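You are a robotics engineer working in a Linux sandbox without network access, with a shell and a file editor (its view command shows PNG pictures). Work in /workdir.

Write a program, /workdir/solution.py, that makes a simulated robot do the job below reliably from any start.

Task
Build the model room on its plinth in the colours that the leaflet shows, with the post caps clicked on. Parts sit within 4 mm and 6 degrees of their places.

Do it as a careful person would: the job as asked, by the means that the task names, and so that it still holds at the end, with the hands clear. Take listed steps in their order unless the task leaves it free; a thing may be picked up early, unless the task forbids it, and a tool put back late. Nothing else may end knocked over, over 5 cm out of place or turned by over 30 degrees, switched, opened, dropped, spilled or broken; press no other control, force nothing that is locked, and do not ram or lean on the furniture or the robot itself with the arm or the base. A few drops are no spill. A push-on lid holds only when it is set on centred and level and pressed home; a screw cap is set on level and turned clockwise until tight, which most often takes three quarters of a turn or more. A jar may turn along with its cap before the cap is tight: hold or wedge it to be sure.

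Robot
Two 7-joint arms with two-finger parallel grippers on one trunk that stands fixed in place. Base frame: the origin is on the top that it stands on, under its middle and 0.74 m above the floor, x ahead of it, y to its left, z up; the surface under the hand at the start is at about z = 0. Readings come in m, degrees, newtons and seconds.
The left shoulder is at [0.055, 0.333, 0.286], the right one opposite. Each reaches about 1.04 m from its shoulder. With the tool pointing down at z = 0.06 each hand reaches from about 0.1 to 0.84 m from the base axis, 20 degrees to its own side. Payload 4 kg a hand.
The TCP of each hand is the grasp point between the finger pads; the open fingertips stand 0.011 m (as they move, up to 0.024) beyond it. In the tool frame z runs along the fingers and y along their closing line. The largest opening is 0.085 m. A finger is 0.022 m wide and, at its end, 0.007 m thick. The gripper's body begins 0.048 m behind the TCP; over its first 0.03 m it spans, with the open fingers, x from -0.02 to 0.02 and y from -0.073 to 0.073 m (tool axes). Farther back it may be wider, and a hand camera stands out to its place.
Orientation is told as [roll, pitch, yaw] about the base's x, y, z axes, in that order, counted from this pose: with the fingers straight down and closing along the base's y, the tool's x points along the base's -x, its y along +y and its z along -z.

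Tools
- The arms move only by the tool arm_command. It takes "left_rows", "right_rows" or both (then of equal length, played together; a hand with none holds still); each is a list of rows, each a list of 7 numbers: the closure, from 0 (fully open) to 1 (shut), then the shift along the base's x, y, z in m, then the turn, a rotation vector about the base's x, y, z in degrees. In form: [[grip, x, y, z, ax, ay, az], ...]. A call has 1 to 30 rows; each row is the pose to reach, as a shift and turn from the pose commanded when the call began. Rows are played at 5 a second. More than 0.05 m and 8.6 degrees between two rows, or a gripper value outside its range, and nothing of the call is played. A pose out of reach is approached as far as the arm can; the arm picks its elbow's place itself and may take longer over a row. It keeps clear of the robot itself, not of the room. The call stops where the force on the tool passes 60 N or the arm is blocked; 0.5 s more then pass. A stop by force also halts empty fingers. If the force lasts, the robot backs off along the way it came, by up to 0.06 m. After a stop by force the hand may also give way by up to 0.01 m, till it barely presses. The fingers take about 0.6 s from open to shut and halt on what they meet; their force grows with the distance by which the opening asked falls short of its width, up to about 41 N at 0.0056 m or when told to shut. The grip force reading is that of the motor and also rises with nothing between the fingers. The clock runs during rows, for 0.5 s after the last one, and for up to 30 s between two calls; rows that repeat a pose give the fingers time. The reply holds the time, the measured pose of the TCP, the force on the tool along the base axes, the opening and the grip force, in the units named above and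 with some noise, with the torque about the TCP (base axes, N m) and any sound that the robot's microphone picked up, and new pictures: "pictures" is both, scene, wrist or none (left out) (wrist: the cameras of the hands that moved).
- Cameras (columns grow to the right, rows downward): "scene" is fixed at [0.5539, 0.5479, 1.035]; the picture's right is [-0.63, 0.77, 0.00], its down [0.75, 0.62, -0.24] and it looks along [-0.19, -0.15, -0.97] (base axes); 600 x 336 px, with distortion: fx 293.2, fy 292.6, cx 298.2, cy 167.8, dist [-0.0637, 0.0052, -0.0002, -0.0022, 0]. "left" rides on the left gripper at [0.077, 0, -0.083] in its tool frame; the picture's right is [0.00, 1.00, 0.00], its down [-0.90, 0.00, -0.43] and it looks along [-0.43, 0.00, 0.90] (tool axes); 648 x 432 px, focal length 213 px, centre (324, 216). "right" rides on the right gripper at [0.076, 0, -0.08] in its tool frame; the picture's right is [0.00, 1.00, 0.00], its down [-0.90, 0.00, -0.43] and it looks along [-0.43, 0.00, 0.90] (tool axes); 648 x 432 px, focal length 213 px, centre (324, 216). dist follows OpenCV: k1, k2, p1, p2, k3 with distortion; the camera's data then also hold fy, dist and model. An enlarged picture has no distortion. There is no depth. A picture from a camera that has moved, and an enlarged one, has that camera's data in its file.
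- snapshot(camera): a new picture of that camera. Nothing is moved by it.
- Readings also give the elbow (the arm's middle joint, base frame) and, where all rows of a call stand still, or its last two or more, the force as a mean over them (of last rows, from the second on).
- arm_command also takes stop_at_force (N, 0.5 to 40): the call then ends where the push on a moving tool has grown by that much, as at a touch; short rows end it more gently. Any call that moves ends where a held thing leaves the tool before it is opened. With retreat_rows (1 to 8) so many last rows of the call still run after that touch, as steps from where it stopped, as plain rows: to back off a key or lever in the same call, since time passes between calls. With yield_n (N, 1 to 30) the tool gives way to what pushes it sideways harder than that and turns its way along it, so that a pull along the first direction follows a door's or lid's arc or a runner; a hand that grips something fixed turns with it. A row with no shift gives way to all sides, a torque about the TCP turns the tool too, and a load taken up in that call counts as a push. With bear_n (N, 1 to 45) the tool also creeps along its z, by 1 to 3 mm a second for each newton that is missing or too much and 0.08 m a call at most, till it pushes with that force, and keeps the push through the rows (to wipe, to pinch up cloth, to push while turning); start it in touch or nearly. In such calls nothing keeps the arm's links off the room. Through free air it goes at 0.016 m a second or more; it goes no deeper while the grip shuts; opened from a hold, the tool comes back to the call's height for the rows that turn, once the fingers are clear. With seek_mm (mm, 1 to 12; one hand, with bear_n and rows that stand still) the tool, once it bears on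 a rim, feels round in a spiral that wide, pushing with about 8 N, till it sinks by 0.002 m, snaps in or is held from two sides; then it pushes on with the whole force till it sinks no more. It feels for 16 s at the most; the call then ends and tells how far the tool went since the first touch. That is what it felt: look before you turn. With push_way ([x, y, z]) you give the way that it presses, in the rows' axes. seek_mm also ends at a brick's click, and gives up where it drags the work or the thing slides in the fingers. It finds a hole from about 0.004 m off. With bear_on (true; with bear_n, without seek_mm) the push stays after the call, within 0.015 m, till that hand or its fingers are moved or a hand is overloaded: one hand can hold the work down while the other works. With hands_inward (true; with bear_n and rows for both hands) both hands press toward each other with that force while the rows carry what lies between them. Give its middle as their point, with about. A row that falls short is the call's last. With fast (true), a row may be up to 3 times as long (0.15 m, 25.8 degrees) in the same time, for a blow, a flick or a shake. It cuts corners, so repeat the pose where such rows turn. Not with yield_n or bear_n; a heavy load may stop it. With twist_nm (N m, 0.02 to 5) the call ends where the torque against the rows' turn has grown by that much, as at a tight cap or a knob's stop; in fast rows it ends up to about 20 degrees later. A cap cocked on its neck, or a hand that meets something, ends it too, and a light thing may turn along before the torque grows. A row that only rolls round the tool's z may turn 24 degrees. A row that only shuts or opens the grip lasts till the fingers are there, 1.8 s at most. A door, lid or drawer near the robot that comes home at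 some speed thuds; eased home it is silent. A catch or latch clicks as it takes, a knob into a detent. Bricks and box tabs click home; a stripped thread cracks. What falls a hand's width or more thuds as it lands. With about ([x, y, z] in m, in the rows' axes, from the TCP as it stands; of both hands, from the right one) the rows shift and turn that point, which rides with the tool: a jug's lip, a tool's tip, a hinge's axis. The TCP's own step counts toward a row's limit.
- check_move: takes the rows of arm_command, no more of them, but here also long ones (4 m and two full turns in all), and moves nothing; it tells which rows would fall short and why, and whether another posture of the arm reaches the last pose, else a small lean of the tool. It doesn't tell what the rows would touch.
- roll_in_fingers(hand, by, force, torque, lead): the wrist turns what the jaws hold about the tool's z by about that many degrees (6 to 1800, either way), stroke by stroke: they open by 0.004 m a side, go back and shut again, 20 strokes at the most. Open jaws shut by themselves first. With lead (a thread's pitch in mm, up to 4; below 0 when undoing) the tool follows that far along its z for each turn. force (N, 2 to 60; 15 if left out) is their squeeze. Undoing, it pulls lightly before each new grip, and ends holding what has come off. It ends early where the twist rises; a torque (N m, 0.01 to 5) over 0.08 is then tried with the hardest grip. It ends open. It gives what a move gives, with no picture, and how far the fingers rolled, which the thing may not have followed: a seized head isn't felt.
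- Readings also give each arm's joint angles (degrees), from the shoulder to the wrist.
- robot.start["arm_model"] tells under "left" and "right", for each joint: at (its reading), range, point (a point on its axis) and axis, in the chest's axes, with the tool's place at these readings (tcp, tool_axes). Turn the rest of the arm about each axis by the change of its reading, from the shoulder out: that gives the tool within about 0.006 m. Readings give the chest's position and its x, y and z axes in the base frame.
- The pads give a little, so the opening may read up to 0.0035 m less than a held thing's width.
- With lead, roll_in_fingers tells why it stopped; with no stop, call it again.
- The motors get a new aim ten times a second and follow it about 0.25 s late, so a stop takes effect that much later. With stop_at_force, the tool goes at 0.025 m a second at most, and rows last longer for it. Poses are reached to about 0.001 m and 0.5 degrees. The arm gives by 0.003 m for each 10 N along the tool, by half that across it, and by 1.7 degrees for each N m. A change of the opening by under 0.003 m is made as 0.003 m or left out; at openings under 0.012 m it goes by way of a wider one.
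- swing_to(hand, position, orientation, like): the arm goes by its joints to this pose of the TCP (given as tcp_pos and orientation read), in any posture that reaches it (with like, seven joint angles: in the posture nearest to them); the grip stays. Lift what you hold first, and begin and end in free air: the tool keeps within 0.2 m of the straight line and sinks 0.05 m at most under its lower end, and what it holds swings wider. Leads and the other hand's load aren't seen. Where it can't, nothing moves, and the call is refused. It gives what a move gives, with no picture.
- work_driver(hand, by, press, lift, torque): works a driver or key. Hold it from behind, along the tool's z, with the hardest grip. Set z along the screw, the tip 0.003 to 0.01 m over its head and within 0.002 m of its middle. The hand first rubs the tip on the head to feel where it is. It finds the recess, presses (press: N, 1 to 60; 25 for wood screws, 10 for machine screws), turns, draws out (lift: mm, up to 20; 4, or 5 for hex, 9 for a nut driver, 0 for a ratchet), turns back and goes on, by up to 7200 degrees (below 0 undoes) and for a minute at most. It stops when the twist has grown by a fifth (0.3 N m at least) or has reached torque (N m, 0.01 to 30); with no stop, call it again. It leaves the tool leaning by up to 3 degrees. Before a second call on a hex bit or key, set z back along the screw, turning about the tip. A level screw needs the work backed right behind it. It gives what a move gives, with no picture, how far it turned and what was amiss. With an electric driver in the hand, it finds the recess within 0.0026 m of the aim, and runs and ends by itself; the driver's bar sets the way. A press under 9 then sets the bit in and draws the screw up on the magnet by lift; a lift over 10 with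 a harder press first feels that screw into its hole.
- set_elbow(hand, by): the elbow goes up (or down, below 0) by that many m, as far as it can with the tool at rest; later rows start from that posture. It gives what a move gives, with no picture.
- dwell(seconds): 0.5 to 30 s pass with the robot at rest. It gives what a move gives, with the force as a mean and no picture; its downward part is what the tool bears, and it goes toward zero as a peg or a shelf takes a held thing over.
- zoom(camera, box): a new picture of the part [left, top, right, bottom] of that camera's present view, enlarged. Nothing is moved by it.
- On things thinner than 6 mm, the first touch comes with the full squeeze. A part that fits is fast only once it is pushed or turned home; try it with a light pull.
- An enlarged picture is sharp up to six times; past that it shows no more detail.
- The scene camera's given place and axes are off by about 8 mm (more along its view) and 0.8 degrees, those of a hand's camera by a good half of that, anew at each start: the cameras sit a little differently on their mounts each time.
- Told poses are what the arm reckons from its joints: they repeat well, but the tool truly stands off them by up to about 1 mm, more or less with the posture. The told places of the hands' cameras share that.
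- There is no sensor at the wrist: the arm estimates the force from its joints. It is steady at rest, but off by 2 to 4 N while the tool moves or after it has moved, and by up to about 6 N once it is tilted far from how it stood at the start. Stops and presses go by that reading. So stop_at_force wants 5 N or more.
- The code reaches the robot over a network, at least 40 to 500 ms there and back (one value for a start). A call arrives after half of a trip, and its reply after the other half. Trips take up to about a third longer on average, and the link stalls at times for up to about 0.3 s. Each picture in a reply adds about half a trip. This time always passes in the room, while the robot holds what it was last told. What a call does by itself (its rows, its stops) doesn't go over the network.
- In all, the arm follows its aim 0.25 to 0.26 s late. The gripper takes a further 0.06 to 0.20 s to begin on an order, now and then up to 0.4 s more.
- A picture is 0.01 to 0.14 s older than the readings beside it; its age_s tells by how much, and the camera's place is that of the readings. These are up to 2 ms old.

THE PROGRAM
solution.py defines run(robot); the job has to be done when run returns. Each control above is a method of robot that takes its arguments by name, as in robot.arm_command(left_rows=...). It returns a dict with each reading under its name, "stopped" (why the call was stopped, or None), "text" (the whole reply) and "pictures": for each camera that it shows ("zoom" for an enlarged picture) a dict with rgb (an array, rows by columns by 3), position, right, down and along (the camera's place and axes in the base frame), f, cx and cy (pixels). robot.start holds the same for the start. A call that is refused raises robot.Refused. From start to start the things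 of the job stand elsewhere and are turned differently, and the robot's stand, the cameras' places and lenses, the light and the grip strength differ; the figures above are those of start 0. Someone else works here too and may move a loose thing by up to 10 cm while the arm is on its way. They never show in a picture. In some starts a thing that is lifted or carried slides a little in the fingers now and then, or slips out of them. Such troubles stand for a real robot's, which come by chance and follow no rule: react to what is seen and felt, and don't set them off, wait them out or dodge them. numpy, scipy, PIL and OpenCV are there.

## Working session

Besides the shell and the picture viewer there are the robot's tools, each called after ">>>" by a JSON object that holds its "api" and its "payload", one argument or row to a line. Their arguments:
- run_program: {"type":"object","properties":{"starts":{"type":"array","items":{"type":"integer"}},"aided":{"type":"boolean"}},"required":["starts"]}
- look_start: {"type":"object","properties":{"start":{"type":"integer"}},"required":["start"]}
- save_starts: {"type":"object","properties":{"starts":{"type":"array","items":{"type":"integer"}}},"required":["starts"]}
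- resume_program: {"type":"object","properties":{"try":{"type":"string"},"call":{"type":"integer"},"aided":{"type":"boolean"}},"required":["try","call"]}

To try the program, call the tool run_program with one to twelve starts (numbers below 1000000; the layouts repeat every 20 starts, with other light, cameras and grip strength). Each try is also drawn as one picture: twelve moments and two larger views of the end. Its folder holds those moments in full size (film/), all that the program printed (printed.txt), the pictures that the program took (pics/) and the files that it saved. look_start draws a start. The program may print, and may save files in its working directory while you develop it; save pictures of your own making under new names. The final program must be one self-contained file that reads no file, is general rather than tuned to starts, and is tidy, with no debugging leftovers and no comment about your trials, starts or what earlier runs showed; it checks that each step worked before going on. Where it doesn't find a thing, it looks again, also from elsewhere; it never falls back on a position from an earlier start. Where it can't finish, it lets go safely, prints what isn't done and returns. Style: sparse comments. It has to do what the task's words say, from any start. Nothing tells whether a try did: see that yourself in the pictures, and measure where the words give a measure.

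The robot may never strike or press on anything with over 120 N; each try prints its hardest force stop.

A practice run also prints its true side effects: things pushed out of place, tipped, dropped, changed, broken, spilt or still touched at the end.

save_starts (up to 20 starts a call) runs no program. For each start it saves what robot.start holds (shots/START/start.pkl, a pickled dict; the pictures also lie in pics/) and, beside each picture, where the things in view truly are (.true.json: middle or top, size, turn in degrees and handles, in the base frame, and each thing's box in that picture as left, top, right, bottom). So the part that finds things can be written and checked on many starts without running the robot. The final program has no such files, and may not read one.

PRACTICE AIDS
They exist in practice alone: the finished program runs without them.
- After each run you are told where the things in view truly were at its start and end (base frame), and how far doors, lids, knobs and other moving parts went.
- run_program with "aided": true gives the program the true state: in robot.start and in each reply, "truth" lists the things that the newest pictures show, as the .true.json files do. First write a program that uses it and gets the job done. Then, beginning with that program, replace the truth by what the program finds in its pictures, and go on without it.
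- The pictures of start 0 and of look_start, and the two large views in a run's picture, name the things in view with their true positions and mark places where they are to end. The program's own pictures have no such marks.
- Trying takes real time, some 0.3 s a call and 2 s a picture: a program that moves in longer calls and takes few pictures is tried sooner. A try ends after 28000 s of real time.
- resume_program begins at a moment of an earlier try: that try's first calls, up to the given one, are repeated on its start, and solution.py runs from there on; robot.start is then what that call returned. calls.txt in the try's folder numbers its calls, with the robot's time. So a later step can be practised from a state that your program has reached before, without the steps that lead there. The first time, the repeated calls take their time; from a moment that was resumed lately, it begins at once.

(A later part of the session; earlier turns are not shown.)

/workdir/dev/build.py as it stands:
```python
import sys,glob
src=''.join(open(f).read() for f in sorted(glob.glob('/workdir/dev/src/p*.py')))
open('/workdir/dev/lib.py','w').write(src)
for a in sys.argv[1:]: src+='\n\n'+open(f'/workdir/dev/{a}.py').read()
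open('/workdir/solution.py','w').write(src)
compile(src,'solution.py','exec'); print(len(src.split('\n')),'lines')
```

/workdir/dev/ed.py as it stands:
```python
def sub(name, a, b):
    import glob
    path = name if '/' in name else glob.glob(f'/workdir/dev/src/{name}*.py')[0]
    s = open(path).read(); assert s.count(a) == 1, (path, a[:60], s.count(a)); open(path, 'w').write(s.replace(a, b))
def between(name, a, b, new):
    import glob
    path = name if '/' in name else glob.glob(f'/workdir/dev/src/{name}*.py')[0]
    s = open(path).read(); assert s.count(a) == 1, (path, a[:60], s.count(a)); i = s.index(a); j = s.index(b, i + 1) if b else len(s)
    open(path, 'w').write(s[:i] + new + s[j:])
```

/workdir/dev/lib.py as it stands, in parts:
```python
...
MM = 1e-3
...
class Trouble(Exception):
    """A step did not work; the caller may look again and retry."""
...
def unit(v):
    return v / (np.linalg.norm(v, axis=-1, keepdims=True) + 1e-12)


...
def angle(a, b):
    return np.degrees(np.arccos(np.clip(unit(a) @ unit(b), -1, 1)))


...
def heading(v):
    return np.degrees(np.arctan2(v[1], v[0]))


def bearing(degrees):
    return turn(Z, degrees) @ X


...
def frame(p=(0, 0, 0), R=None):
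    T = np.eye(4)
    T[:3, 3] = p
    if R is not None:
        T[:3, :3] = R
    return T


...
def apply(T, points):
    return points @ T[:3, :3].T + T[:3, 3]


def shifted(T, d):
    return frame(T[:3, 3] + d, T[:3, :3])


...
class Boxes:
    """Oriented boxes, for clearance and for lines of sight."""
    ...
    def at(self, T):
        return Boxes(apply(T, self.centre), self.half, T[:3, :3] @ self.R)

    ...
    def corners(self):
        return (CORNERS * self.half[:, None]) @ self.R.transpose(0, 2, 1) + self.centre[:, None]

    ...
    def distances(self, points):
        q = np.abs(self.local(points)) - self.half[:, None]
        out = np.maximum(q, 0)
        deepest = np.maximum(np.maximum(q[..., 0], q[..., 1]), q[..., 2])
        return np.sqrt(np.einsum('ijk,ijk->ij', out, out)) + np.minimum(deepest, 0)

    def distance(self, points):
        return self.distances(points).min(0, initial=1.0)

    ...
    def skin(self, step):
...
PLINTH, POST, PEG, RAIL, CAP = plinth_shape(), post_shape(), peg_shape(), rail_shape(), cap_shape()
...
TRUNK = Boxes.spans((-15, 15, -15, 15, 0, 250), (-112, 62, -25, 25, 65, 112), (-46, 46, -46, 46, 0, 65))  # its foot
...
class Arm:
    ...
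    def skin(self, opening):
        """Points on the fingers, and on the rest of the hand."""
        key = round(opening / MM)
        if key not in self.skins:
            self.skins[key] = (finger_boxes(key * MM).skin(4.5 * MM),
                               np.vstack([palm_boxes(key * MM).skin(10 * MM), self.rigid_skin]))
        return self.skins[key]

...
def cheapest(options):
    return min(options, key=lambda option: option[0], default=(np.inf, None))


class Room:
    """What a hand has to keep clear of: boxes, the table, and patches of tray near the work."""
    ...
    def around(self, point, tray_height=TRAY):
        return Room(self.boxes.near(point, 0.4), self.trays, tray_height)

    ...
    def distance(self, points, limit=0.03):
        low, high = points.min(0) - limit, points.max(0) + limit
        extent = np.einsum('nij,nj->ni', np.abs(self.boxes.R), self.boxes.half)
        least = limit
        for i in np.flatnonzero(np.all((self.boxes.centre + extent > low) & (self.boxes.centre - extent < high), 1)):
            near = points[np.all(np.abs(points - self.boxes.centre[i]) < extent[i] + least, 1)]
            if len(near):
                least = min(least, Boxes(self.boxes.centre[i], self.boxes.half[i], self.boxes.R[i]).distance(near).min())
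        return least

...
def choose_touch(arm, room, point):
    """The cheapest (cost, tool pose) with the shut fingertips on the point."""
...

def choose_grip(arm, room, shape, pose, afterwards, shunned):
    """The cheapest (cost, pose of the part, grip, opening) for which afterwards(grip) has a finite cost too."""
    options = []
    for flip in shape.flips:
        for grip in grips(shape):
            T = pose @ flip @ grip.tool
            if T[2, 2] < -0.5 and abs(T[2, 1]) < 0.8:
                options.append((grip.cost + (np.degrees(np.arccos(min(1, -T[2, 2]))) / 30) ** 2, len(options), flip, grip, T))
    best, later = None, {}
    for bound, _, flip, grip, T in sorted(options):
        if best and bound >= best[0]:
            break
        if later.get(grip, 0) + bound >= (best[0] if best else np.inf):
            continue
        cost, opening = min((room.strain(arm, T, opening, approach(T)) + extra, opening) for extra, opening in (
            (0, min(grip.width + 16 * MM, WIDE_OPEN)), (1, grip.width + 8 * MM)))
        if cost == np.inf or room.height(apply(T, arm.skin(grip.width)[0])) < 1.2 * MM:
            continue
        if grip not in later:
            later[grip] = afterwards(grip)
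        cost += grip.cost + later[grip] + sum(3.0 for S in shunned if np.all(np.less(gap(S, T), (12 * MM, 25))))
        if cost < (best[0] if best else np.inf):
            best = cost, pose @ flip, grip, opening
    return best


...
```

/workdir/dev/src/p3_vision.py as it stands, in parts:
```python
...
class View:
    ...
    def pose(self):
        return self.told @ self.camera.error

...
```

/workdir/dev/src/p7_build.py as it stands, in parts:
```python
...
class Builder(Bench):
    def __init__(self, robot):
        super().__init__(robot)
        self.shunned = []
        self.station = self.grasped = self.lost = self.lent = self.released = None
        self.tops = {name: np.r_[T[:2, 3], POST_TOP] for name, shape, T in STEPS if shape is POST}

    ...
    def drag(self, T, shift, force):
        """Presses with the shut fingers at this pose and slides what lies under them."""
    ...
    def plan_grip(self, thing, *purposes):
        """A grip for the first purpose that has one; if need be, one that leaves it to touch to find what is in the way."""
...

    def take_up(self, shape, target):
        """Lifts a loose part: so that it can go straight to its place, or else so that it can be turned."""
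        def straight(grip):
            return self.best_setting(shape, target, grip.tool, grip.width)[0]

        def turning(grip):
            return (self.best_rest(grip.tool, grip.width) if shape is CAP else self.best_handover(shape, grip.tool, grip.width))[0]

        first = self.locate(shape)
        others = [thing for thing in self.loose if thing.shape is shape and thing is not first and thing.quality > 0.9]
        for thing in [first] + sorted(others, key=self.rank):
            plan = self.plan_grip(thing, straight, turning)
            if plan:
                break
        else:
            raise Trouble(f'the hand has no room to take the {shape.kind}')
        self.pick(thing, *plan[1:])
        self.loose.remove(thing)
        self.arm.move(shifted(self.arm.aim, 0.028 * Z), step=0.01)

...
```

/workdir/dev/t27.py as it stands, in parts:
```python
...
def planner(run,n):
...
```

```bash
cd /workdir; cat dev/debug.py; cat dev/data.py; cat dev/ed.py dev/sm.sh
```

```text
import time as _time, traceback as _tb, pickle as _pk
_log, _moves = open('log.txt', 'w'), open('moves.txt', 'w')
_S = dict(n=0, truth=[], job=None, depth=0)
_NAMES = {'model plinth': PLINTH, 'grooved post': POST, 'green dado panel': GREEN, 'blue dado panel': BLUE, 'dado rail': RAIL,
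          'yellow window wall': YELLOW, 'pink clock wall': PINK, 'post cap': CAP, 'grey window wall': GREY}
def _say(*a):
    print(f"[{_S['n']}]" + ' ' * _S['depth'], *a, file=_log, flush=True)
def _v(p, k=1e3, d=1):
    return '(' + ','.join(f'{x * k:.{d}f}' for x in np.ravel(p)) + ')'
def _true(shape, p):
    ts = [t for t in _S['truth'] if _NAMES.get(t['name']) is shape]
    if not ts: return ''
    off = np.array([0, 0, .005 if shape is POST else -.011 if shape is PLINTH else 0])
    t = min(ts, key=lambda t: np.linalg.norm(t['centre'] + off - p))
    return f" true{_v(t['centre'] + off, d=0)}y{t['yaw']:.0f}t{t['tilt']}"
def _fit(f):
    return (f"{f.shape.kind[:4]}/{f.shape.colour[:3]} q{f.quality:.2f} s{f.score:.2f} n{f.count} {_v(f.pose[:3, 3])}"
            f"y{heading(f.pose[:3, 0]):.1f}t{angle(f.pose[:3, 2], Z):.1f}" + _true(f.shape, f.pose[:3, 3]))
def _short(t):
    t = str(t or '')
    return 'TOUCH' if 'as much as was asked' in t else t.split('): ')[-1][:70]
_call = Link.call
def _logged_call(self, tool, **k):
    _S['n'] += 1
    r = _call(self, tool, **k)
    if r.get('truth'): _S['truth'] = r['truth']
    if 'left_tcp_pos' in r:
        side = 'right' if 'right_rows' in k or k.get('hand') == 'right' else 'left'
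        extra = {a: b for a, b in k.items() if not a.endswith('rows') and a not in ('pictures', 'push_way')}
        line = (tool[:3], side[0], ' '.join(f'{a[:4]}={b}' for a, b in extra.items()), _v(r[side + '_tcp_pos']), 'F', _v(r[side + '_wrist_force'], 1), 'w', r[side + '_grip_width'],
                _short(r['stopped']), r.get('heard') or '')
        joints = _v(r[side + '_joint angles'], 1, 0)
        print(f"[{_S['n']}]", *line, 'J' + joints, file=_moves, flush=True)
        if r.get('heard') or (r['stopped'] and _short(r['stopped']) != 'TOUCH'):
            _say(' >', *line)
    return r
Link.call = _logged_call
def _wrap(cls, name, before=None, after=None):
    old = getattr(cls, name)
    def new(self, *a, **k):
        if before: _say(name, before(self, *a, **k))
        _S['depth'] += 1
        try:
            r = old(self, *a, **k)
        except Trouble as e:
            if not getattr(e, 'told', 0): _say('!!', name, repr(e)); e.told = 1
            raise
        finally:
            _S['depth'] -= 1
        if after: _say(name, '->', after(self, r, *a, **k))
        return r
    setattr(cls, name, new)
_init = View.__init__
def _view_init(self, *a, **k):
    _init(self, *a, **k); self.n = _S['n']
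View.__init__ = _view_init
def _draw(tag, views, fits, screens=None):
    for v in views:
        im = v.rgb[..., ::-1].copy()
        for sh, pose in fits:
            _, _, px, _, _, ends = visible_edges(sh, pose, v, screens or Boxes())
            for p, e in zip(px, ends):
                cv2.circle(im, tuple(int(x * 16) for x in p), 14, (0, 0, 255) if e else (255, 128, 0), -1, cv2.LINE_AA, 4)
        cv2.imwrite(f'o{v.n:04d}_{tag}.jpg', im)
_circle = Bench.circle
def _kept_circle(self, *a, **k):
    _S['views'] = _circle(self, *a, **k); return _S['views']
Bench.circle = _kept_circle
def _after_inspect(self, r, place, *a):
    _draw('insp', _S['views'], [(t.shape, t.pose) for t in self.loose])
    return ''.join('\n       ' + _fit(t) for t in self.loose if np.linalg.norm((t.pose[:3, 3] - place)[:2]) < .09)
def _after_hold(self, fit, views, height=None):
    _draw('hold', views, [(fit.shape, fit.pose), (PLINTH, self.plinth)])
    return _fit(fit) + ' hold' + _v(self.held[1][:3, 3]) + _v(rotvec(self.held[1][:3, :3] @ DOWN), 1)
_look = Bench.look
_meta = []
def _logged_look(self, points=None, arm=None):
    v = _look(self, points, arm); arm = arm or self.arm
    _meta.append(dict(n=_S['n'], side=arm.side, tool=arm.pose, width=arm.width, truth=_S['truth'], error=arm.camera.error.copy(), balance=arm.camera.balance,
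                      plinth=self.plinth, built=list(self.built), held=self.held and (PARTS.index(self.held[0]), self.held[1])))
    return v
Bench.look = _logged_look
def _after_find(s, pose, name, shape, target, views):
    _draw('chk', views, [(shape, s.plinth @ (target if pose is None else pose))])
    return ('NONE' if pose is None else 'off' + _v((pose - target)[:3, 3]) + f't{angle(pose[:3, 2], Z):.1f}') + ' seat' + _v((s.plinth @ target)[:3, 3]) + _true(shape, (s.plinth @ target)[:3, 3])
def _held_true(s):
    return _true(s.held[0], (s.arm.pose @ s.held[1])[:3, 3]) if s.held else ''
_wrap(Bench, 'set_up', None, lambda s, r: f"{s.arm.side} plinth{_v(s.plinth[:3, 3])}y{heading(s.plinth[:3, 0]):.1f}{_true(PLINTH, s.plinth[:3, 3])} cam{_v(twist(s.arm.camera.error)[:3])}{_v(twist(s.arm.camera.error)[3:], 57.3, 2)}")
_wrap(Bench, 'sweep', None, lambda s, r, *a: ' '.join(f"{f.shape.kind[:4]}/{f.shape.colour[:2]}{f.quality:.2f}{_v(f.pose[:2, 3], d=0)}" for f in s.leads))
_wrap(Arm, 'untwist', lambda s: f"{s.side} {s.reading('joint angles')}", lambda s, r: s.reading('joint angles'))
_wrap(Bench, 'inspect', None, _after_inspect)
_wrap(Bench, 'find_plinth', lambda s: '', lambda s, r: _v(s.plinth[:3, 3]) + _true(PLINTH, s.plinth[:3, 3]))
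_wrap(Builder, 'pick', lambda s, t, pose, g, o, *a: f"{_fit(t) if hasattr(t, 'quality') else _v(pose[:3, 3]) + _true(t.shape, pose[:3, 3])} grip{_v(g.tool[:3, 3], d=0)} pitch{angle(g.tool[:3, 2], -Z):.0f} cost{g.cost:.1f} open{o * 1e3:.0f}", lambda s, r, *a: f'w{s.arm.width}')
_wrap(Builder, 'drag', lambda s, T, shift, f: f'{_v(T[:3, 3])} pitch{angle(T[:3, 2], -Z):.0f} by{_v(shift)}')
for _n in ('hand_over', 'take_back', 'set_down'):
    _wrap(Builder, _n, lambda s, *a: '', lambda s, *a: f'w{s.arm.width} {s.helper.width}')
_wrap(Builder, 'put_aside', lambda s, a: a.side, lambda s, r, a: _v(s.lost))
def _score(s, r):
    ts = _S['truth']; pl = [t for t in ts if t['name'] == 'model plinth']
    if not pl: return ''
    P = frame(np.array(pl[0]['centre']) - (0, 0, .011), turn(Z, pl[0]['yaw'])); out = []
    for name, sh, T in STEPS:
        p = apply(P, T[:3, 3]) - (sh is POST) * .005 * Z
        c = [t for t in ts if _NAMES.get(t['name']) is sh]
        t = min(c, key=lambda t: np.linalg.norm(t['centre'] - p)) if c else None
        out.append(f"{np.linalg.norm(t['centre'] - p) * 1e3:.1f}/{t['tilt']}" if t else '?')
    return f"SCORE t={s.link.now['time']:.0f} " + ' '.join(out)
_wrap(Builder, 'check', lambda s: '===========', _score)
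_plan = Builder.plan_grip
def _logged_plan(self, thing, *a):
    r = _plan(self, thing, *a)
    P = lambda t: (PARTS.index(t.shape), t.pose)
    _pk.dump(dict(thing=P(thing), loose=[P(t) for t in self.loose if t is not thing], trays=self.trays, stands=vars(self.stands), other=vars(self.other_hand), plinth=self.plinth,
                  built=list(self.built), tops=self.tops, shunned=self.shunned, side=self.arm.side), open(f"plan{_S['n']}.pkl", 'wb')) if not r or r[0] > 8 else 0
    return r
Builder.plan_grip = _logged_plan
_wrap(Builder, 'measure_hold', None, _after_hold)
_wrap(Builder, 'measure_pegs', None, lambda s, r, names, *a: ' '.join(_v(s.tops[n][:2]) for n in names))
for _n in ('plant', 'slide_in', 'set_on'):
    _wrap(Builder, _n, None, lambda s, r, target, flip, *a: f'{r} tcp{_v(s.arm.pose[:3, 3])} seat{_v(s.tool_poses(target, flip)[0][:3, 3])} {a}' + _held_true(s))
_wrap(Builder, 'find_in_place', None, _after_find)
_wrap(Builder, 'press_home', None, lambda s, r, sh, target, pose: f'{r * 1e3:.1f} clicks{s.link.clicks}' + _true(sh, (s.plinth @ target)[:3, 3]))
_wrap(Builder, 'do', lambda s, name, *a: f"=========== {name} t={s.link.now['time']:.0f} cpu={_time.process_time():.0f}")
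_run = run
def run(robot):
    _S['truth'] = robot.start.get('truth') or []
    try:
        _run(robot)
    except Exception:
        _say(_tb.format_exc()[-1500:]); print('failed')
    _pk.dump(_meta, open('meta.pkl', 'wb'))
import sys,glob,pickle,json,time
sys.path.insert(0,'/workdir/dev')
from lib import *
import lib
RUNS=sorted(glob.glob('/workdir/runs/01[123]_start*'))
class FakeRobot:
    pass
def readpic(f):
    p=json.load(open(f[:-4]+'.json')); p['rgb']=cv2.imread(f)[...,::-1].copy(); return p
def load(run):
    m=pickle.load(open(run+'/meta.pkl','rb'))
    st=m['start']; st['pictures']={k:readpic(f'{run}/pics/000_{k}.png') for k in ('left','right','scene')}
    r=FakeRobot(); r.start=st; link=Link(r); arms={s:Arm(link,s) for s in ('left','right')}
    fs=sorted(glob.glob(run+'/pics/*.png'))[3:]
    views=[]; truth={}
    for s,f in zip(m['shots'],fs):
        a=arms[s['side']]; p=dict(s['pic']); p['rgb']=cv2.imread(f)[...,::-1].copy()
        v=View(p,a.camera,(finger_boxes(s['width'])+palm_boxes(s['width'])).at(s['tool'])); v.tag=s['tag']; v.tool=s['tool']; views.append(v)
        for t in s['truth'] or []:
            if 'centre' in t: truth[(t['name'],tuple(np.round(np.array(t['centre'])/.01)))]=t
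    tr=[]
    for t in truth.values():
        if not any(u['name']==t['name'] and np.linalg.norm(np.subtract(u['centre'],t['centre']))<.006 for u in tr): tr.append(t)
    return dict(start=st,arms=arms,arm=a,views=views,truth=tr,name=run.split('start')[-1])
NAMES={'model plinth':PLINTH,'grooved post':POST,'green dado panel':GREEN,'blue dado panel':BLUE,'dado rail':RAIL,'yellow window wall':YELLOW,'pink clock wall':PINK,'post cap':CAP,'grey window wall':GREY}
def true_pose(t):
    c=np.array(t['centre'],float); sh=NAMES[t['name']]
    if sh is PLINTH: c[2]-=.011
    if sh is POST: c[2]+=.005
    R=turn(Z,t['yaw'])
    if sh is RAIL and t['tilt']>80: R=R@turn(X,90)
    return frame(c,R)
def draw(view,items,screens=None,scale=1,im=None):
    im=cv2.resize(view.rgb[...,::-1],None,fx=scale,fy=scale,interpolation=cv2.INTER_CUBIC) if im is None else im
    for sh,pose in items:
        _,_,px,_,_,ends=visible_edges(sh,pose,view,screens or Boxes())
        for p,e in zip(px,ends):
            cv2.circle(im,tuple(int(v) for v in ((p+.5)*scale-.5)*16),12,(0,0,255) if e else (255,128,0),-1,cv2.LINE_AA,4)
    return im
def tile(ims,cols,out='/workdir/dev/a.png'):
    ims=list(ims)
    while len(ims)%cols: ims.append(np.zeros_like(ims[0]))
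    cv2.imwrite(out,np.vstack([np.hstack(ims[i:i+cols]) for i in range(0,len(ims),cols)]))
def scatter(sets,xr,yr,xs,ys,W=700,H=480):
    im=np.full((H,W,3),255,np.uint8)
    fx=lambda x:((x-xr[0])/(xr[1]-xr[0])*W); fy=lambda y:(H-(y-yr[0])/(yr[1]-yr[0])*H)
    for x in np.arange(xr[0],xr[1],xs): cv2.line(im,(int(fx(x)),0),(int(fx(x)),H),(220,220,220)); cv2.putText(im,f'{x:g}',(int(fx(x))+2,H-3),0,.4,(0,0,0))
    for y in np.arange(yr[0],yr[1],ys): cv2.line(im,(0,int(fy(y))),(W,int(fy(y))),(220,220,220)); cv2.putText(im,f'{y:.2g}',(2,int(fy(y))-2),0,.4,(0,0,0))
    for x,y,c in sets:
        u,v=fx(x).astype(int),fy(y).astype(int); k=(u>=0)&(u<W)&(v>=0)&(v<H); im[v[k],u[k]]=c
    return im
def prepared(run):
    d=load(run); cam=d['arm'].camera
    cam.error,cam.balance,d['plinth']=pickle.load(open('/workdir/dev/cal.pkl','rb'))[d['name']]
    return d
def err(sh,pose,d):
    ts=[t for t in d['truth'] if NAMES.get(t['name']) is sh]
    if not ts: return 999,0,None
    t=min(ts,key=lambda t:np.linalg.norm(true_pose(t)[:3,3]-pose[:3,3])); T=true_pose(t)
    a=min(gap(pose@F,T)[1] for F in sh.flips) if (t['tilt']<2 or t['tilt']==90) and sh is not CAP else abs(angle(pose[:3,2],Z)-t['tilt'])
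    return gap(pose,T)[0]*1e3,a,t
def run_views(run):
    """call number -> View, for a run made with the debug hooks."""
    d = f'/workdir/runs/{run}'
    meta = pickle.load(open(d + '/meta.pkl', 'rb'))
    fs = sorted((f for f in glob.glob(d + '/pics/*.png') if '/000_' not in f), key=lambda f: int(f.split('/')[-1].split('_')[0]))
    out = {}
    for m, f in zip(meta, fs):
        p = readpic(f); cam = Camera(p); cam.error, cam.balance = m['error'], m['balance']
        v = View(p, cam, (finger_boxes(m['width']) + palm_boxes(m['width'])).at(m['tool'])); v.m = m; out[m['n']] = v
    return out
def sub(name, a, b):
    import glob
    path = name if '/' in name else glob.glob(f'/workdir/dev/src/{name}*.py')[0]
    s = open(path).read(); assert s.count(a) == 1, (path, a[:60], s.count(a)); open(path, 'w').write(s.replace(a, b))
def between(name, a, b, new):
    import glob
    path = name if '/' in name else glob.glob(f'/workdir/dev/src/{name}*.py')[0]
    s = open(path).read(); assert s.count(a) == 1, (path, a[:60], s.count(a)); i = s.index(a); j = s.index(b, i + 1) if b else len(s)
    open(path, 'w').write(s[:i] + new + s[j:])
#!/bin/bash
# sm.sh RUNPREFIX : troubles and scores
for d in /workdir/runs/$1*; do echo "## $(basename $d) calls $(wc -l < $d/calls.txt) insp $(grep -c 'inspect ->' $d/log.txt) sweeps $(grep -c 'sweep ->' $d/log.txt) minhold $(grep -o 'measure_hold -> [a-z]*/[a-z]* q[0-9.]*' $d/log.txt | awk '{k=substr($3,1,4); q=substr($4,2); if(!(k in m)||q<m[k])m[k]=q} END{for(k in m)printf "%s%s ",k,m[k]}')"
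grep -h "!!\|SCORE\|-> False\|NONE\|Error\|put_aside ->\|set_down ->\|hand_over ->\|\] *drag" $d/log.txt | cut -c1-${2:-150}; done
```

View /workdir/runs/041_start317/o0246_insp.jpg

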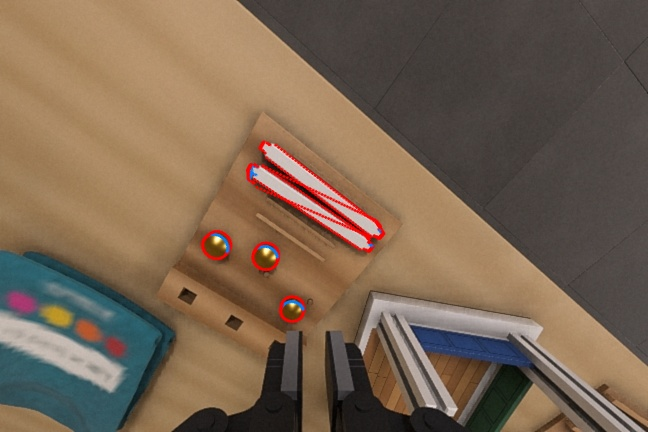

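```bash
cd /workdir; sed -n '/^\[233\]  inspect/,/^\[251\]/p' runs/041_start317/log.txt | cut -c1-200
```

```text
[233]  inspect -> 
       cap/gol q1.12 s0.88 n152 (324.5,545.1,16.1)y0.1t0.0 true(324,546,17)y32t0
       cap/gol q1.11 s0.86 n168 (340.5,645.2,15.9)y-0.0t0.0 true(340,646,17)y90t0
       rail/whi q1.10 s0.91 n383 (440.5,589.3,15.5)y-90.0t0.0 true(440,590,15)y90t0
       rail/whi q1.09 s0.90 n376 (395.4,589.4,15.6)y-90.0t0.0 true(395,590,15)y90t0
       cap/gol q1.06 s0.82 n168 (358.5,600.0,16.1)y0.1t0.0 true(358,601,17)y-135t0
[233]  pick rail/whi q1.09 s0.90 n376 (395.4,589.4,15.6)y-90.0t0.0 true(395,590,15)y90t0 grip(17,0,21) pitch5 cost1.3 open28
[238]  pick -> w0.012
[239]   > arm l  (394.9,572.5,64.1) F (-0.2,1.7,-1.7) w 0.0 the held thing left the tool; the commanded pose is now the measured o 
[239]  !! do Dropped('the part slipped out of the fingers')
[242] do =========== left dado rail t=538 cpu=77
[248]  inspect -> 
       cap/gol q1.12 s0.88 n168 (324.7,545.0,16.2)y-0.0t0.0 true(324,546,17)y32t0
       rail/whi q1.07 s0.89 n292 (440.9,589.1,15.7)y90.2t0.0 true(441,590,15)y90t0
       cap/gol q1.07 s0.82 n168 (358.7,599.9,16.2)y0.0t0.0 true(358,601,17)y-135t0
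       rail/whi q1.03 s0.84 n292 (423.0,588.8,16.2)y-87.5t0.0 true(423,590,15)y93t180
       rail/whi q0.57 s0.47 n341 (432.6,587.0,36.5)y99.4t24.8 true(441,590,15)y90t0
[248]  !! do Trouble('the hand has no room to take the rail')
[251] do =========== left dado rail t=583 cpu=116
```

```bash
cd /workdir; cat dev/src/p1_geometry.py
```

```text
"""Builds the model room: posts, dado panels, dado rails, walls and post caps, in the leaflet's order."""
import collections
import contextlib
import functools
import itertools

import cv2
import numpy as np
from scipy import ndimage
from scipy.spatial import cKDTree
from scipy.spatial.transform import Rotation

MM = 1e-3
X, Y, Z = np.eye(3)
DOWN = np.diag([-1.0, 1.0, -1.0])


class Trouble(Exception):
    """A step did not work; the caller may look again and retry."""


class Dropped(Trouble):
    """The part is no longer between the fingers."""


class Askew(Trouble):
    """The part is held in a way that is of no use."""


# ---------------------------------------------------------------- geometry

def unit(v):
    return v / (np.linalg.norm(v, axis=-1, keepdims=True) + 1e-12)


def turn(axis, degrees):
    return Rotation.from_rotvec(np.radians(degrees) * unit(np.asarray(axis, float))).as_matrix()


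def rotvec(R):
    return np.degrees(Rotation.from_matrix(R).as_rotvec())


def angle(a, b):
    return np.degrees(np.arccos(np.clip(unit(a) @ unit(b), -1, 1)))


def wrap(degrees):
    return (degrees + 180) % 360 - 180


def heading(v):
    return np.degrees(np.arctan2(v[1], v[0]))


def bearing(degrees):
    return turn(Z, degrees) @ X


def swing(a, b):
    """The shortest rotation that takes direction a to b."""
    axis = np.cross(a, b)
    if np.linalg.norm(axis) < 1e-9:
        axis = np.cross(a, X if abs(a[0]) < 0.9 else Y)
    return turn(axis, angle(a, b))


def frame(p=(0, 0, 0), R=None):
    T = np.eye(4)
    T[:3, 3] = p
    if R is not None:
        T[:3, :3] = R
    return T


def axes(y, z):
    z = unit(z)
    y = unit(y - (y @ z) * z)
    return np.column_stack([np.cross(y, z), y, z])


def inv(T):
    return frame(-T[:3, :3].T @ T[:3, 3], T[:3, :3].T)


def apply(T, points):
    return points @ T[:3, :3].T + T[:3, 3]


def shifted(T, d):
    return frame(T[:3, 3] + d, T[:3, :3])


def turned(T, R, about):
    return frame(about + R @ (T[:3, 3] - about), R @ T[:3, :3])


def gap(A, B):
    return np.linalg.norm(A[:3, 3] - B[:3, 3]), np.linalg.norm(rotvec(A[:3, :3] @ B[:3, :3].T))


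def apart(pose, place):
    return np.linalg.norm(pose[:2, 3] - place[:2])


def kept_off(p, axis, radius):
    """The point, moved out to that distance from an upright axis if it is nearer."""
    out = (p - axis) * (1, 1, 0)
    return p + unit(out) * max(0.0, radius - np.linalg.norm(out))


def blend(A, B, t):
    v = rotvec(B[:3, :3] @ A[:3, :3].T)
    return frame(A[:3, 3] + t * (B[:3, 3] - A[:3, 3]), turn(v, t * np.linalg.norm(v)) @ A[:3, :3])


def steps(A, B, length, degrees=8.2):
    n = max(1, int(np.ceil(max(np.divide(gap(A, B), (length, degrees))) - 1e-6)))
    return [blend(A, B, (i + 1) / n) for i in range(n)]


def tool_down(yaw, pitch=0.0):
    """Tool axes; a positive pitch lifts the camera."""
    return turn(Z, yaw) @ turn(Y, pitch) @ DOWN


CORNERS = np.array(list(itertools.product((-1.0, 1.0), repeat=3)))


class Boxes:
    """Oriented boxes, for clearance and for lines of sight."""

    def __init__(self, centre=(), half=(), R=None):
        self.centre = np.reshape(centre, (-1, 3)).astype(float)
        self.half = np.reshape(half, (-1, 3)).astype(float)
        self.R = np.tile(np.eye(3), (len(self.half), 1, 1)) if R is None else np.reshape(R, (-1, 3, 3))

    @staticmethod
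    def spans(*rows):
        """Each row is x0, x1, y0, y1, z0, z1 in mm."""
        a = np.array(rows, float).reshape(-1, 3, 2) * MM
        return Boxes(a.mean(2), np.abs(a[:, :, 1] - a[:, :, 0]) / 2)

    @staticmethod
    def bar(a, b, wide, thick):
        a, b = np.array(a, float) * MM, np.array(b, float) * MM
        return Boxes((a + b) / 2, (wide * MM / 2, thick * MM / 2, np.linalg.norm(b - a) / 2), swing(Z, b - a))

    def __add__(self, other):
        return Boxes(np.vstack([self.centre, other.centre]), np.vstack([self.half, other.half]),
                     np.vstack([self.R, other.R]))

    def at(self, T):
        return Boxes(apply(T, self.centre), self.half, T[:3, :3] @ self.R)

    def grown(self, by):
        return Boxes(self.centre, self.half + by, self.R)

    def near(self, point, radius):
        keep = self.distances(point[None])[:, 0] < radius
        return Boxes(self.centre[keep], self.half[keep], self.R[keep])

    def corners(self):
        return (CORNERS * self.half[:, None]) @ self.R.transpose(0, 2, 1) + self.centre[:, None]

    def local(self, points):
        return points[None] @ self.R - self.centre[:, None] @ self.R

    def distances(self, points):
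        q = np.abs(self.local(points)) - self.half[:, None]
        out = np.maximum(q, 0)
        deepest = np.maximum(np.maximum(q[..., 0], q[..., 1]), q[..., 2])
        return np.sqrt(np.einsum('ijk,ijk->ij', out, out)) + np.minimum(deepest, 0)

    def distance(self, points):
        return self.distances(points).min(0, initial=1.0)

    def hides(self, eye, points, reach=1.0):
        """Whether the ray from the eye meets a box before it is reach times as far as the point."""
        start = self.local(eye[None])
        way = (points - eye)[None] @ self.R + 1e-12
        a, b = (-self.half[:, None] - start) / way, (self.half[:, None] - start) / way
        low, high = np.minimum(a, b), np.maximum(a, b)
        enter = np.maximum(np.maximum(low[..., 0], low[..., 1]), low[..., 2])
        leave = np.minimum(np.minimum(high[..., 0], high[..., 1]), high[..., 2])
        return ((enter < leave) & (enter < reach) & (leave > 0)).any(0)

    def skin(self, step):
        out = [np.zeros((0, 3))]
        for centre, half, R in zip(self.centre, self.half, self.R):
            ticks = [np.linspace(-1, 1, int(np.ceil(2 * h / step)) + 1) for h in half]
            grid = np.stack(np.meshgrid(*ticks), -1).reshape(-1, 3)
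            out.append((grid[np.abs(grid).max(1) > 0.999] * half) @ R.T + centre)
        return np.vstack(out)
```

```bash
cd /workdir/dev; cp -r src src_041; python3 - <<'E'
from ed import *
sub('p1', '''    def near(self, point, radius):
        keep = self.distances(point[None])[:, 0] < radius
        return Boxes(self.centre[keep], self.half[keep], self.R[keep])
''', '''    def only(self, keep):
        return Boxes(self.centre[keep], self.half[keep], self.R[keep])

    def near(self, point, radius):
        return self.only(self.distances(point[None])[:, 0] < radius)
''')
sub('p5', "Boxes(self.boxes.centre[i], self.boxes.half[i], self.boxes.R[i]).distance(near).min())", "self.boxes.only(i).distance(near).min())")
sub('p5', '''def choose_grip(''', '''def choose_nudge(arm, boxes, thing, tried):
    """The cheapest (cost, shift) that gives the hand more room round a lying part; unlike those tried. Below 0 it is of use."""
    shape, middle = thing.shape, thing.pose[:3, 3]
    points = apply(thing.pose, shape.skin)
    if np.ptp(points[:, 2]) > 0.03:
        return np.inf, None
    boxes = boxes.only(boxes.corners()[..., 2].max(1) > points[:, 2].min() + 4 * MM).near(middle, 0.25)
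    waist = points[np.abs(shape.skin[:, shape.size.argmax()]) < 0.02]
    least = min(boxes.distance(points).min(), 1 * MM) - 0.5 * MM

    def cost(shift):
        radius = arm.radius(middle + shift)
        lacks = (0.022 - boxes.distance(waist + shift).min(), 0.07 - boxes.distance((middle + shift + 0.09 * Z)[None])[0], 0.24 - radius)
        return (np.dot((5, 2, 3), np.maximum(lacks, 0)) + 0.7 * abs(radius - 0.33) + np.linalg.norm(shift)
                + 0.02 * sum(unit(shift) @ unit(other) > 0.7 for other in tried))

    options = []
    for degrees in range(0, 360, 15):
        for shift in np.arange(0.004, 0.05, 0.004)[:, None] * bearing(degrees):
            if boxes.distance(points + shift).min() < least:
                break
            options.append((cost(shift) - cost(np.zeros(3)), shift))
    return cheapest(options)


def choose_grip(''')
sub('p7', '''    def take_up(self''', '''    def nudge(self, things):
        """Slides one of the parts away from what keeps the hand off it."""
        rooms = {thing: self.room(thing, wary=False).boxes + TRUNK for thing in things}
        cost, shift, thing = cheapest((*choose_nudge(self.arm, rooms[thing], thing, self.nudges), thing) for thing in things)
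        if cost < 0:
            self.nudges.append(shift)
            room = Room(rooms[thing] + rooms[thing].at(frame(-shift))).around(thing.pose[:3, 3])
            top = np.r_[thing.pose[:2, 3], apply(thing.pose, thing.shape.skin)[:, 2].max()] + 2 * MM * unit(shift)
            for below in (7 * MM, 0):  # if they can, the fingertips bear on this part alone
                cost, T = choose_touch(self.arm, room, top - below * Z)
                if cost < np.inf:
                    self.lost = top + shift
                    return self.drag(shifted(T, below * Z), shift, 7)

    def take_up(self''')
sub('p7', '''        for thing in [first] + sorted(others, key=self.rank):
            plan = self.plan_grip(thing, straight, turning)
            if plan:
                break
        else:
            raise Trouble(f'the hand has no room to take the {shape.kind}')
''', '''        for thing in [first] + sorted(others, key=self.rank):
            plan = self.plan_grip(thing, straight, turning)
            if plan:
                break
        else:
            self.nudge([thing for thing in [first] + others if thing.quality > 0.8])
            raise Trouble(f'the hand had no room to take the {shape.kind}')
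''')
sub('p7', "self.shunned = []", "self.shunned, self.nudges = [], []")
sub('p7', "cost, shift, thing = cheapest((*choose_nudge(self.arm, rooms[thing], thing, self.nudges), thing) for thing in things)", "cost, (shift, thing) = cheapest([(0, (None, None))] + [(cost, (shift, thing)) for thing in things\n                                                                for cost, shift in [choose_nudge(self.arm, rooms[thing], thing, self.nudges)]])")
E
sed -n '/def nudge/,/def take_up/p' src/p7_build.py; grep -n "class Fit" -A12 src/p3_vision.py
```

```text
    def nudge(self, things):
        """Slides one of the parts away from what keeps the hand off it."""
        rooms = {thing: self.room(thing, wary=False).boxes + TRUNK for thing in things}
        cost, (shift, thing) = cheapest([(0, (None, None))] + [(cost, (shift, thing)) for thing in things
                                                                for cost, shift in [choose_nudge(self.arm, rooms[thing], thing, self.nudges)]])
        if cost < 0:
            self.nudges.append(shift)
            room = Room(rooms[thing] + rooms[thing].at(frame(-shift))).around(thing.pose[:3, 3])
            top = np.r_[thing.pose[:2, 3], apply(thing.pose, thing.shape.skin)[:, 2].max()] + 2 * MM * unit(shift)
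            for below in (7 * MM, 0):  # if they can, the fingertips bear on this part alone
                cost, T = choose_touch(self.arm, room, top - below * Z)
                if cost < np.inf:
                    self.lost = top + shift
                    return self.drag(shifted(T, below * Z), shift, 7)

    def take_up(self, shape, target):
246:class Fit:
247-    """A shape's pose as the edges in the views show it; with a camera, that camera's error is found as well."""
248-
249-    def __init__(self, shape, guess, views, spread, screens=None, reach=(10, 7, 5, 3, 2, 1.2, 1.2), camera=None, pivot=0 * Z):
250-        self.shape, self.pose, screens = shape, guess, screens or Boxes()
251-        prior = np.eye(13)
252-        prior[:3, 3:6] = np.cross(np.eye(3), pivot).T
253-        prior /= np.r_[spread, leeway(6, 0.8) if camera else np.full(6, 1e-7), BLUR][:, None]
254-        prior = prior.T @ prior
255-        for r in reach:
256-            found = [match_edges(shape, self.pose, view, screens, r * MM) for view in views]
257-            point, across, shift, merit, noise, ends = map(np.concatenate, zip(*found))
258-            J = np.c_[across, np.cross(point, across), np.zeros((len(point), 6)), ends]
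```

```bash
cd /workdir/dev; python3 - <<'E'
from ed import *
between('p7', '    def nudge(self', '    def take_up(self', '''    def nudge(self, thing):
        """Slides a part away from what keeps the hand off it; False where that cannot be done."""
        boxes = self.room(thing, wary=False).boxes + TRUNK
        cost, shift = choose_nudge(self.arm, boxes, thing, self.nudges)
        if cost < 0:
            room = Room(boxes + boxes.at(frame(-shift))).around(thing.pose[:3, 3])
            top = np.r_[thing.pose[:2, 3], apply(thing.pose, thing.shape.skin)[:, 2].max()] + 2 * MM * unit(shift)
            for below in (7 * MM, 0):  # if they can, the fingertips bear on this part alone
                cost, T = choose_touch(self.arm, room, top - below * Z)
                if cost < np.inf:
                    self.nudges.append(shift)
                    self.lost = top + shift
                    self.drag(shifted(T, below * Z), shift, 7)
                    return True
        return False

''')
sub('p7', '''            self.nudge([thing for thing in [first] + others if thing.quality > 0.8])
            raise Trouble(f'the hand had no room to take the {shape.kind}')
''', '''            nudged = any(self.nudge(thing) for thing in [first] + others if thing.quality > 0.8)
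            raise Trouble(f'the hand had no room to take the {shape.kind}' + nudged * ', so it was slid aside')
''')
E
cd ..; python3 dev/build.py; cd dev; cat > t83.py <<'E'
from t27 import *
import time,glob
for f in sorted(glob.glob('/workdir/runs/04[01]_*/plan*.pkl'))+sorted(glob.glob('/workdir/runs/030_start61/plan*.pkl'))[:2]:
    run=f.split('/')[-2]; n=int(f.split('plan')[-1][:-4])
    if '317' in run and n>260: continue
    b,th=planner(run,n)
    b.loose=[t for t in b.loose if t.pose[2,3]<.03 or t.shape is not RAIL]
    b.drag=lambda T,s,f: print('   drag',np.round(T[:3,3]*1e3),round(heading(T[:3,0])),round(angle(T[:3,2],-Z)),np.round(s*1e3))
    t=time.time(); print(run,n,th.shape.kind,np.round(th.pose[:3,3]*1e3), round(b.arm.radius(th.pose[:3,3]),3))
    for k in range(4 if '317' in run else 1): r=b.nudge(th)
    print('   ',r,round(time.time()-t,1))
E
python3 t83.py
```

```text
2142 lines
040_start307 160 dado [413. 135.  29.] 0.404
    False 0.0
040_start310 177 post [402.  45.  12.] 0.507
    False 0.2
040_start310 70 post [ 304. -230.   46.] 0.264
    False 0.0
041_start312 167 dado [361.  79.  29.] 0.392
    False 0.0
041_start313 171 dado [389. 106.  28.] 0.398
    False 0.0
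041_start314 401 cap [375. 577.  18.] 0.401
    False 0.2
041_start316 365 cap [368. 479.  10.] 0.342
    False 0.3
041_start316 381 cap [305. 368.  34.] 0.248
    False 0.3
041_start317 248 rail [441. 589.  16.] 0.461
   drag [443. 589.  47.] 105 0 [16.  0.  0.]
   drag [442. 587.  47.] 90 0 [ 18. -31.   0.]
   drag [443. 589.  47.] 105 0 [16.  0.  0.]
   drag [442. 591.  47.] 90 0 [14. 24.  0.]
    True 2.4
041_start317 257 rail [423. 589.  16.] 0.446
   drag [421. 588.  47.] 90 0 [-17. -10.   0.]
   drag [421. 590.  47.] 90 0 [-17.  10.   0.]
   drag [421. 588.  47.] 90 0 [-17. -10.   0.]
   drag [421. 590.  47.] 90 0 [-17.  10.   0.]
    True 2.8
030_start61 253 rail [ 10. 161.  16.] 0.177
    False 0.4
030_start61 262 rail [ 55. 161.  15.] 0.17
    False 0.4
```

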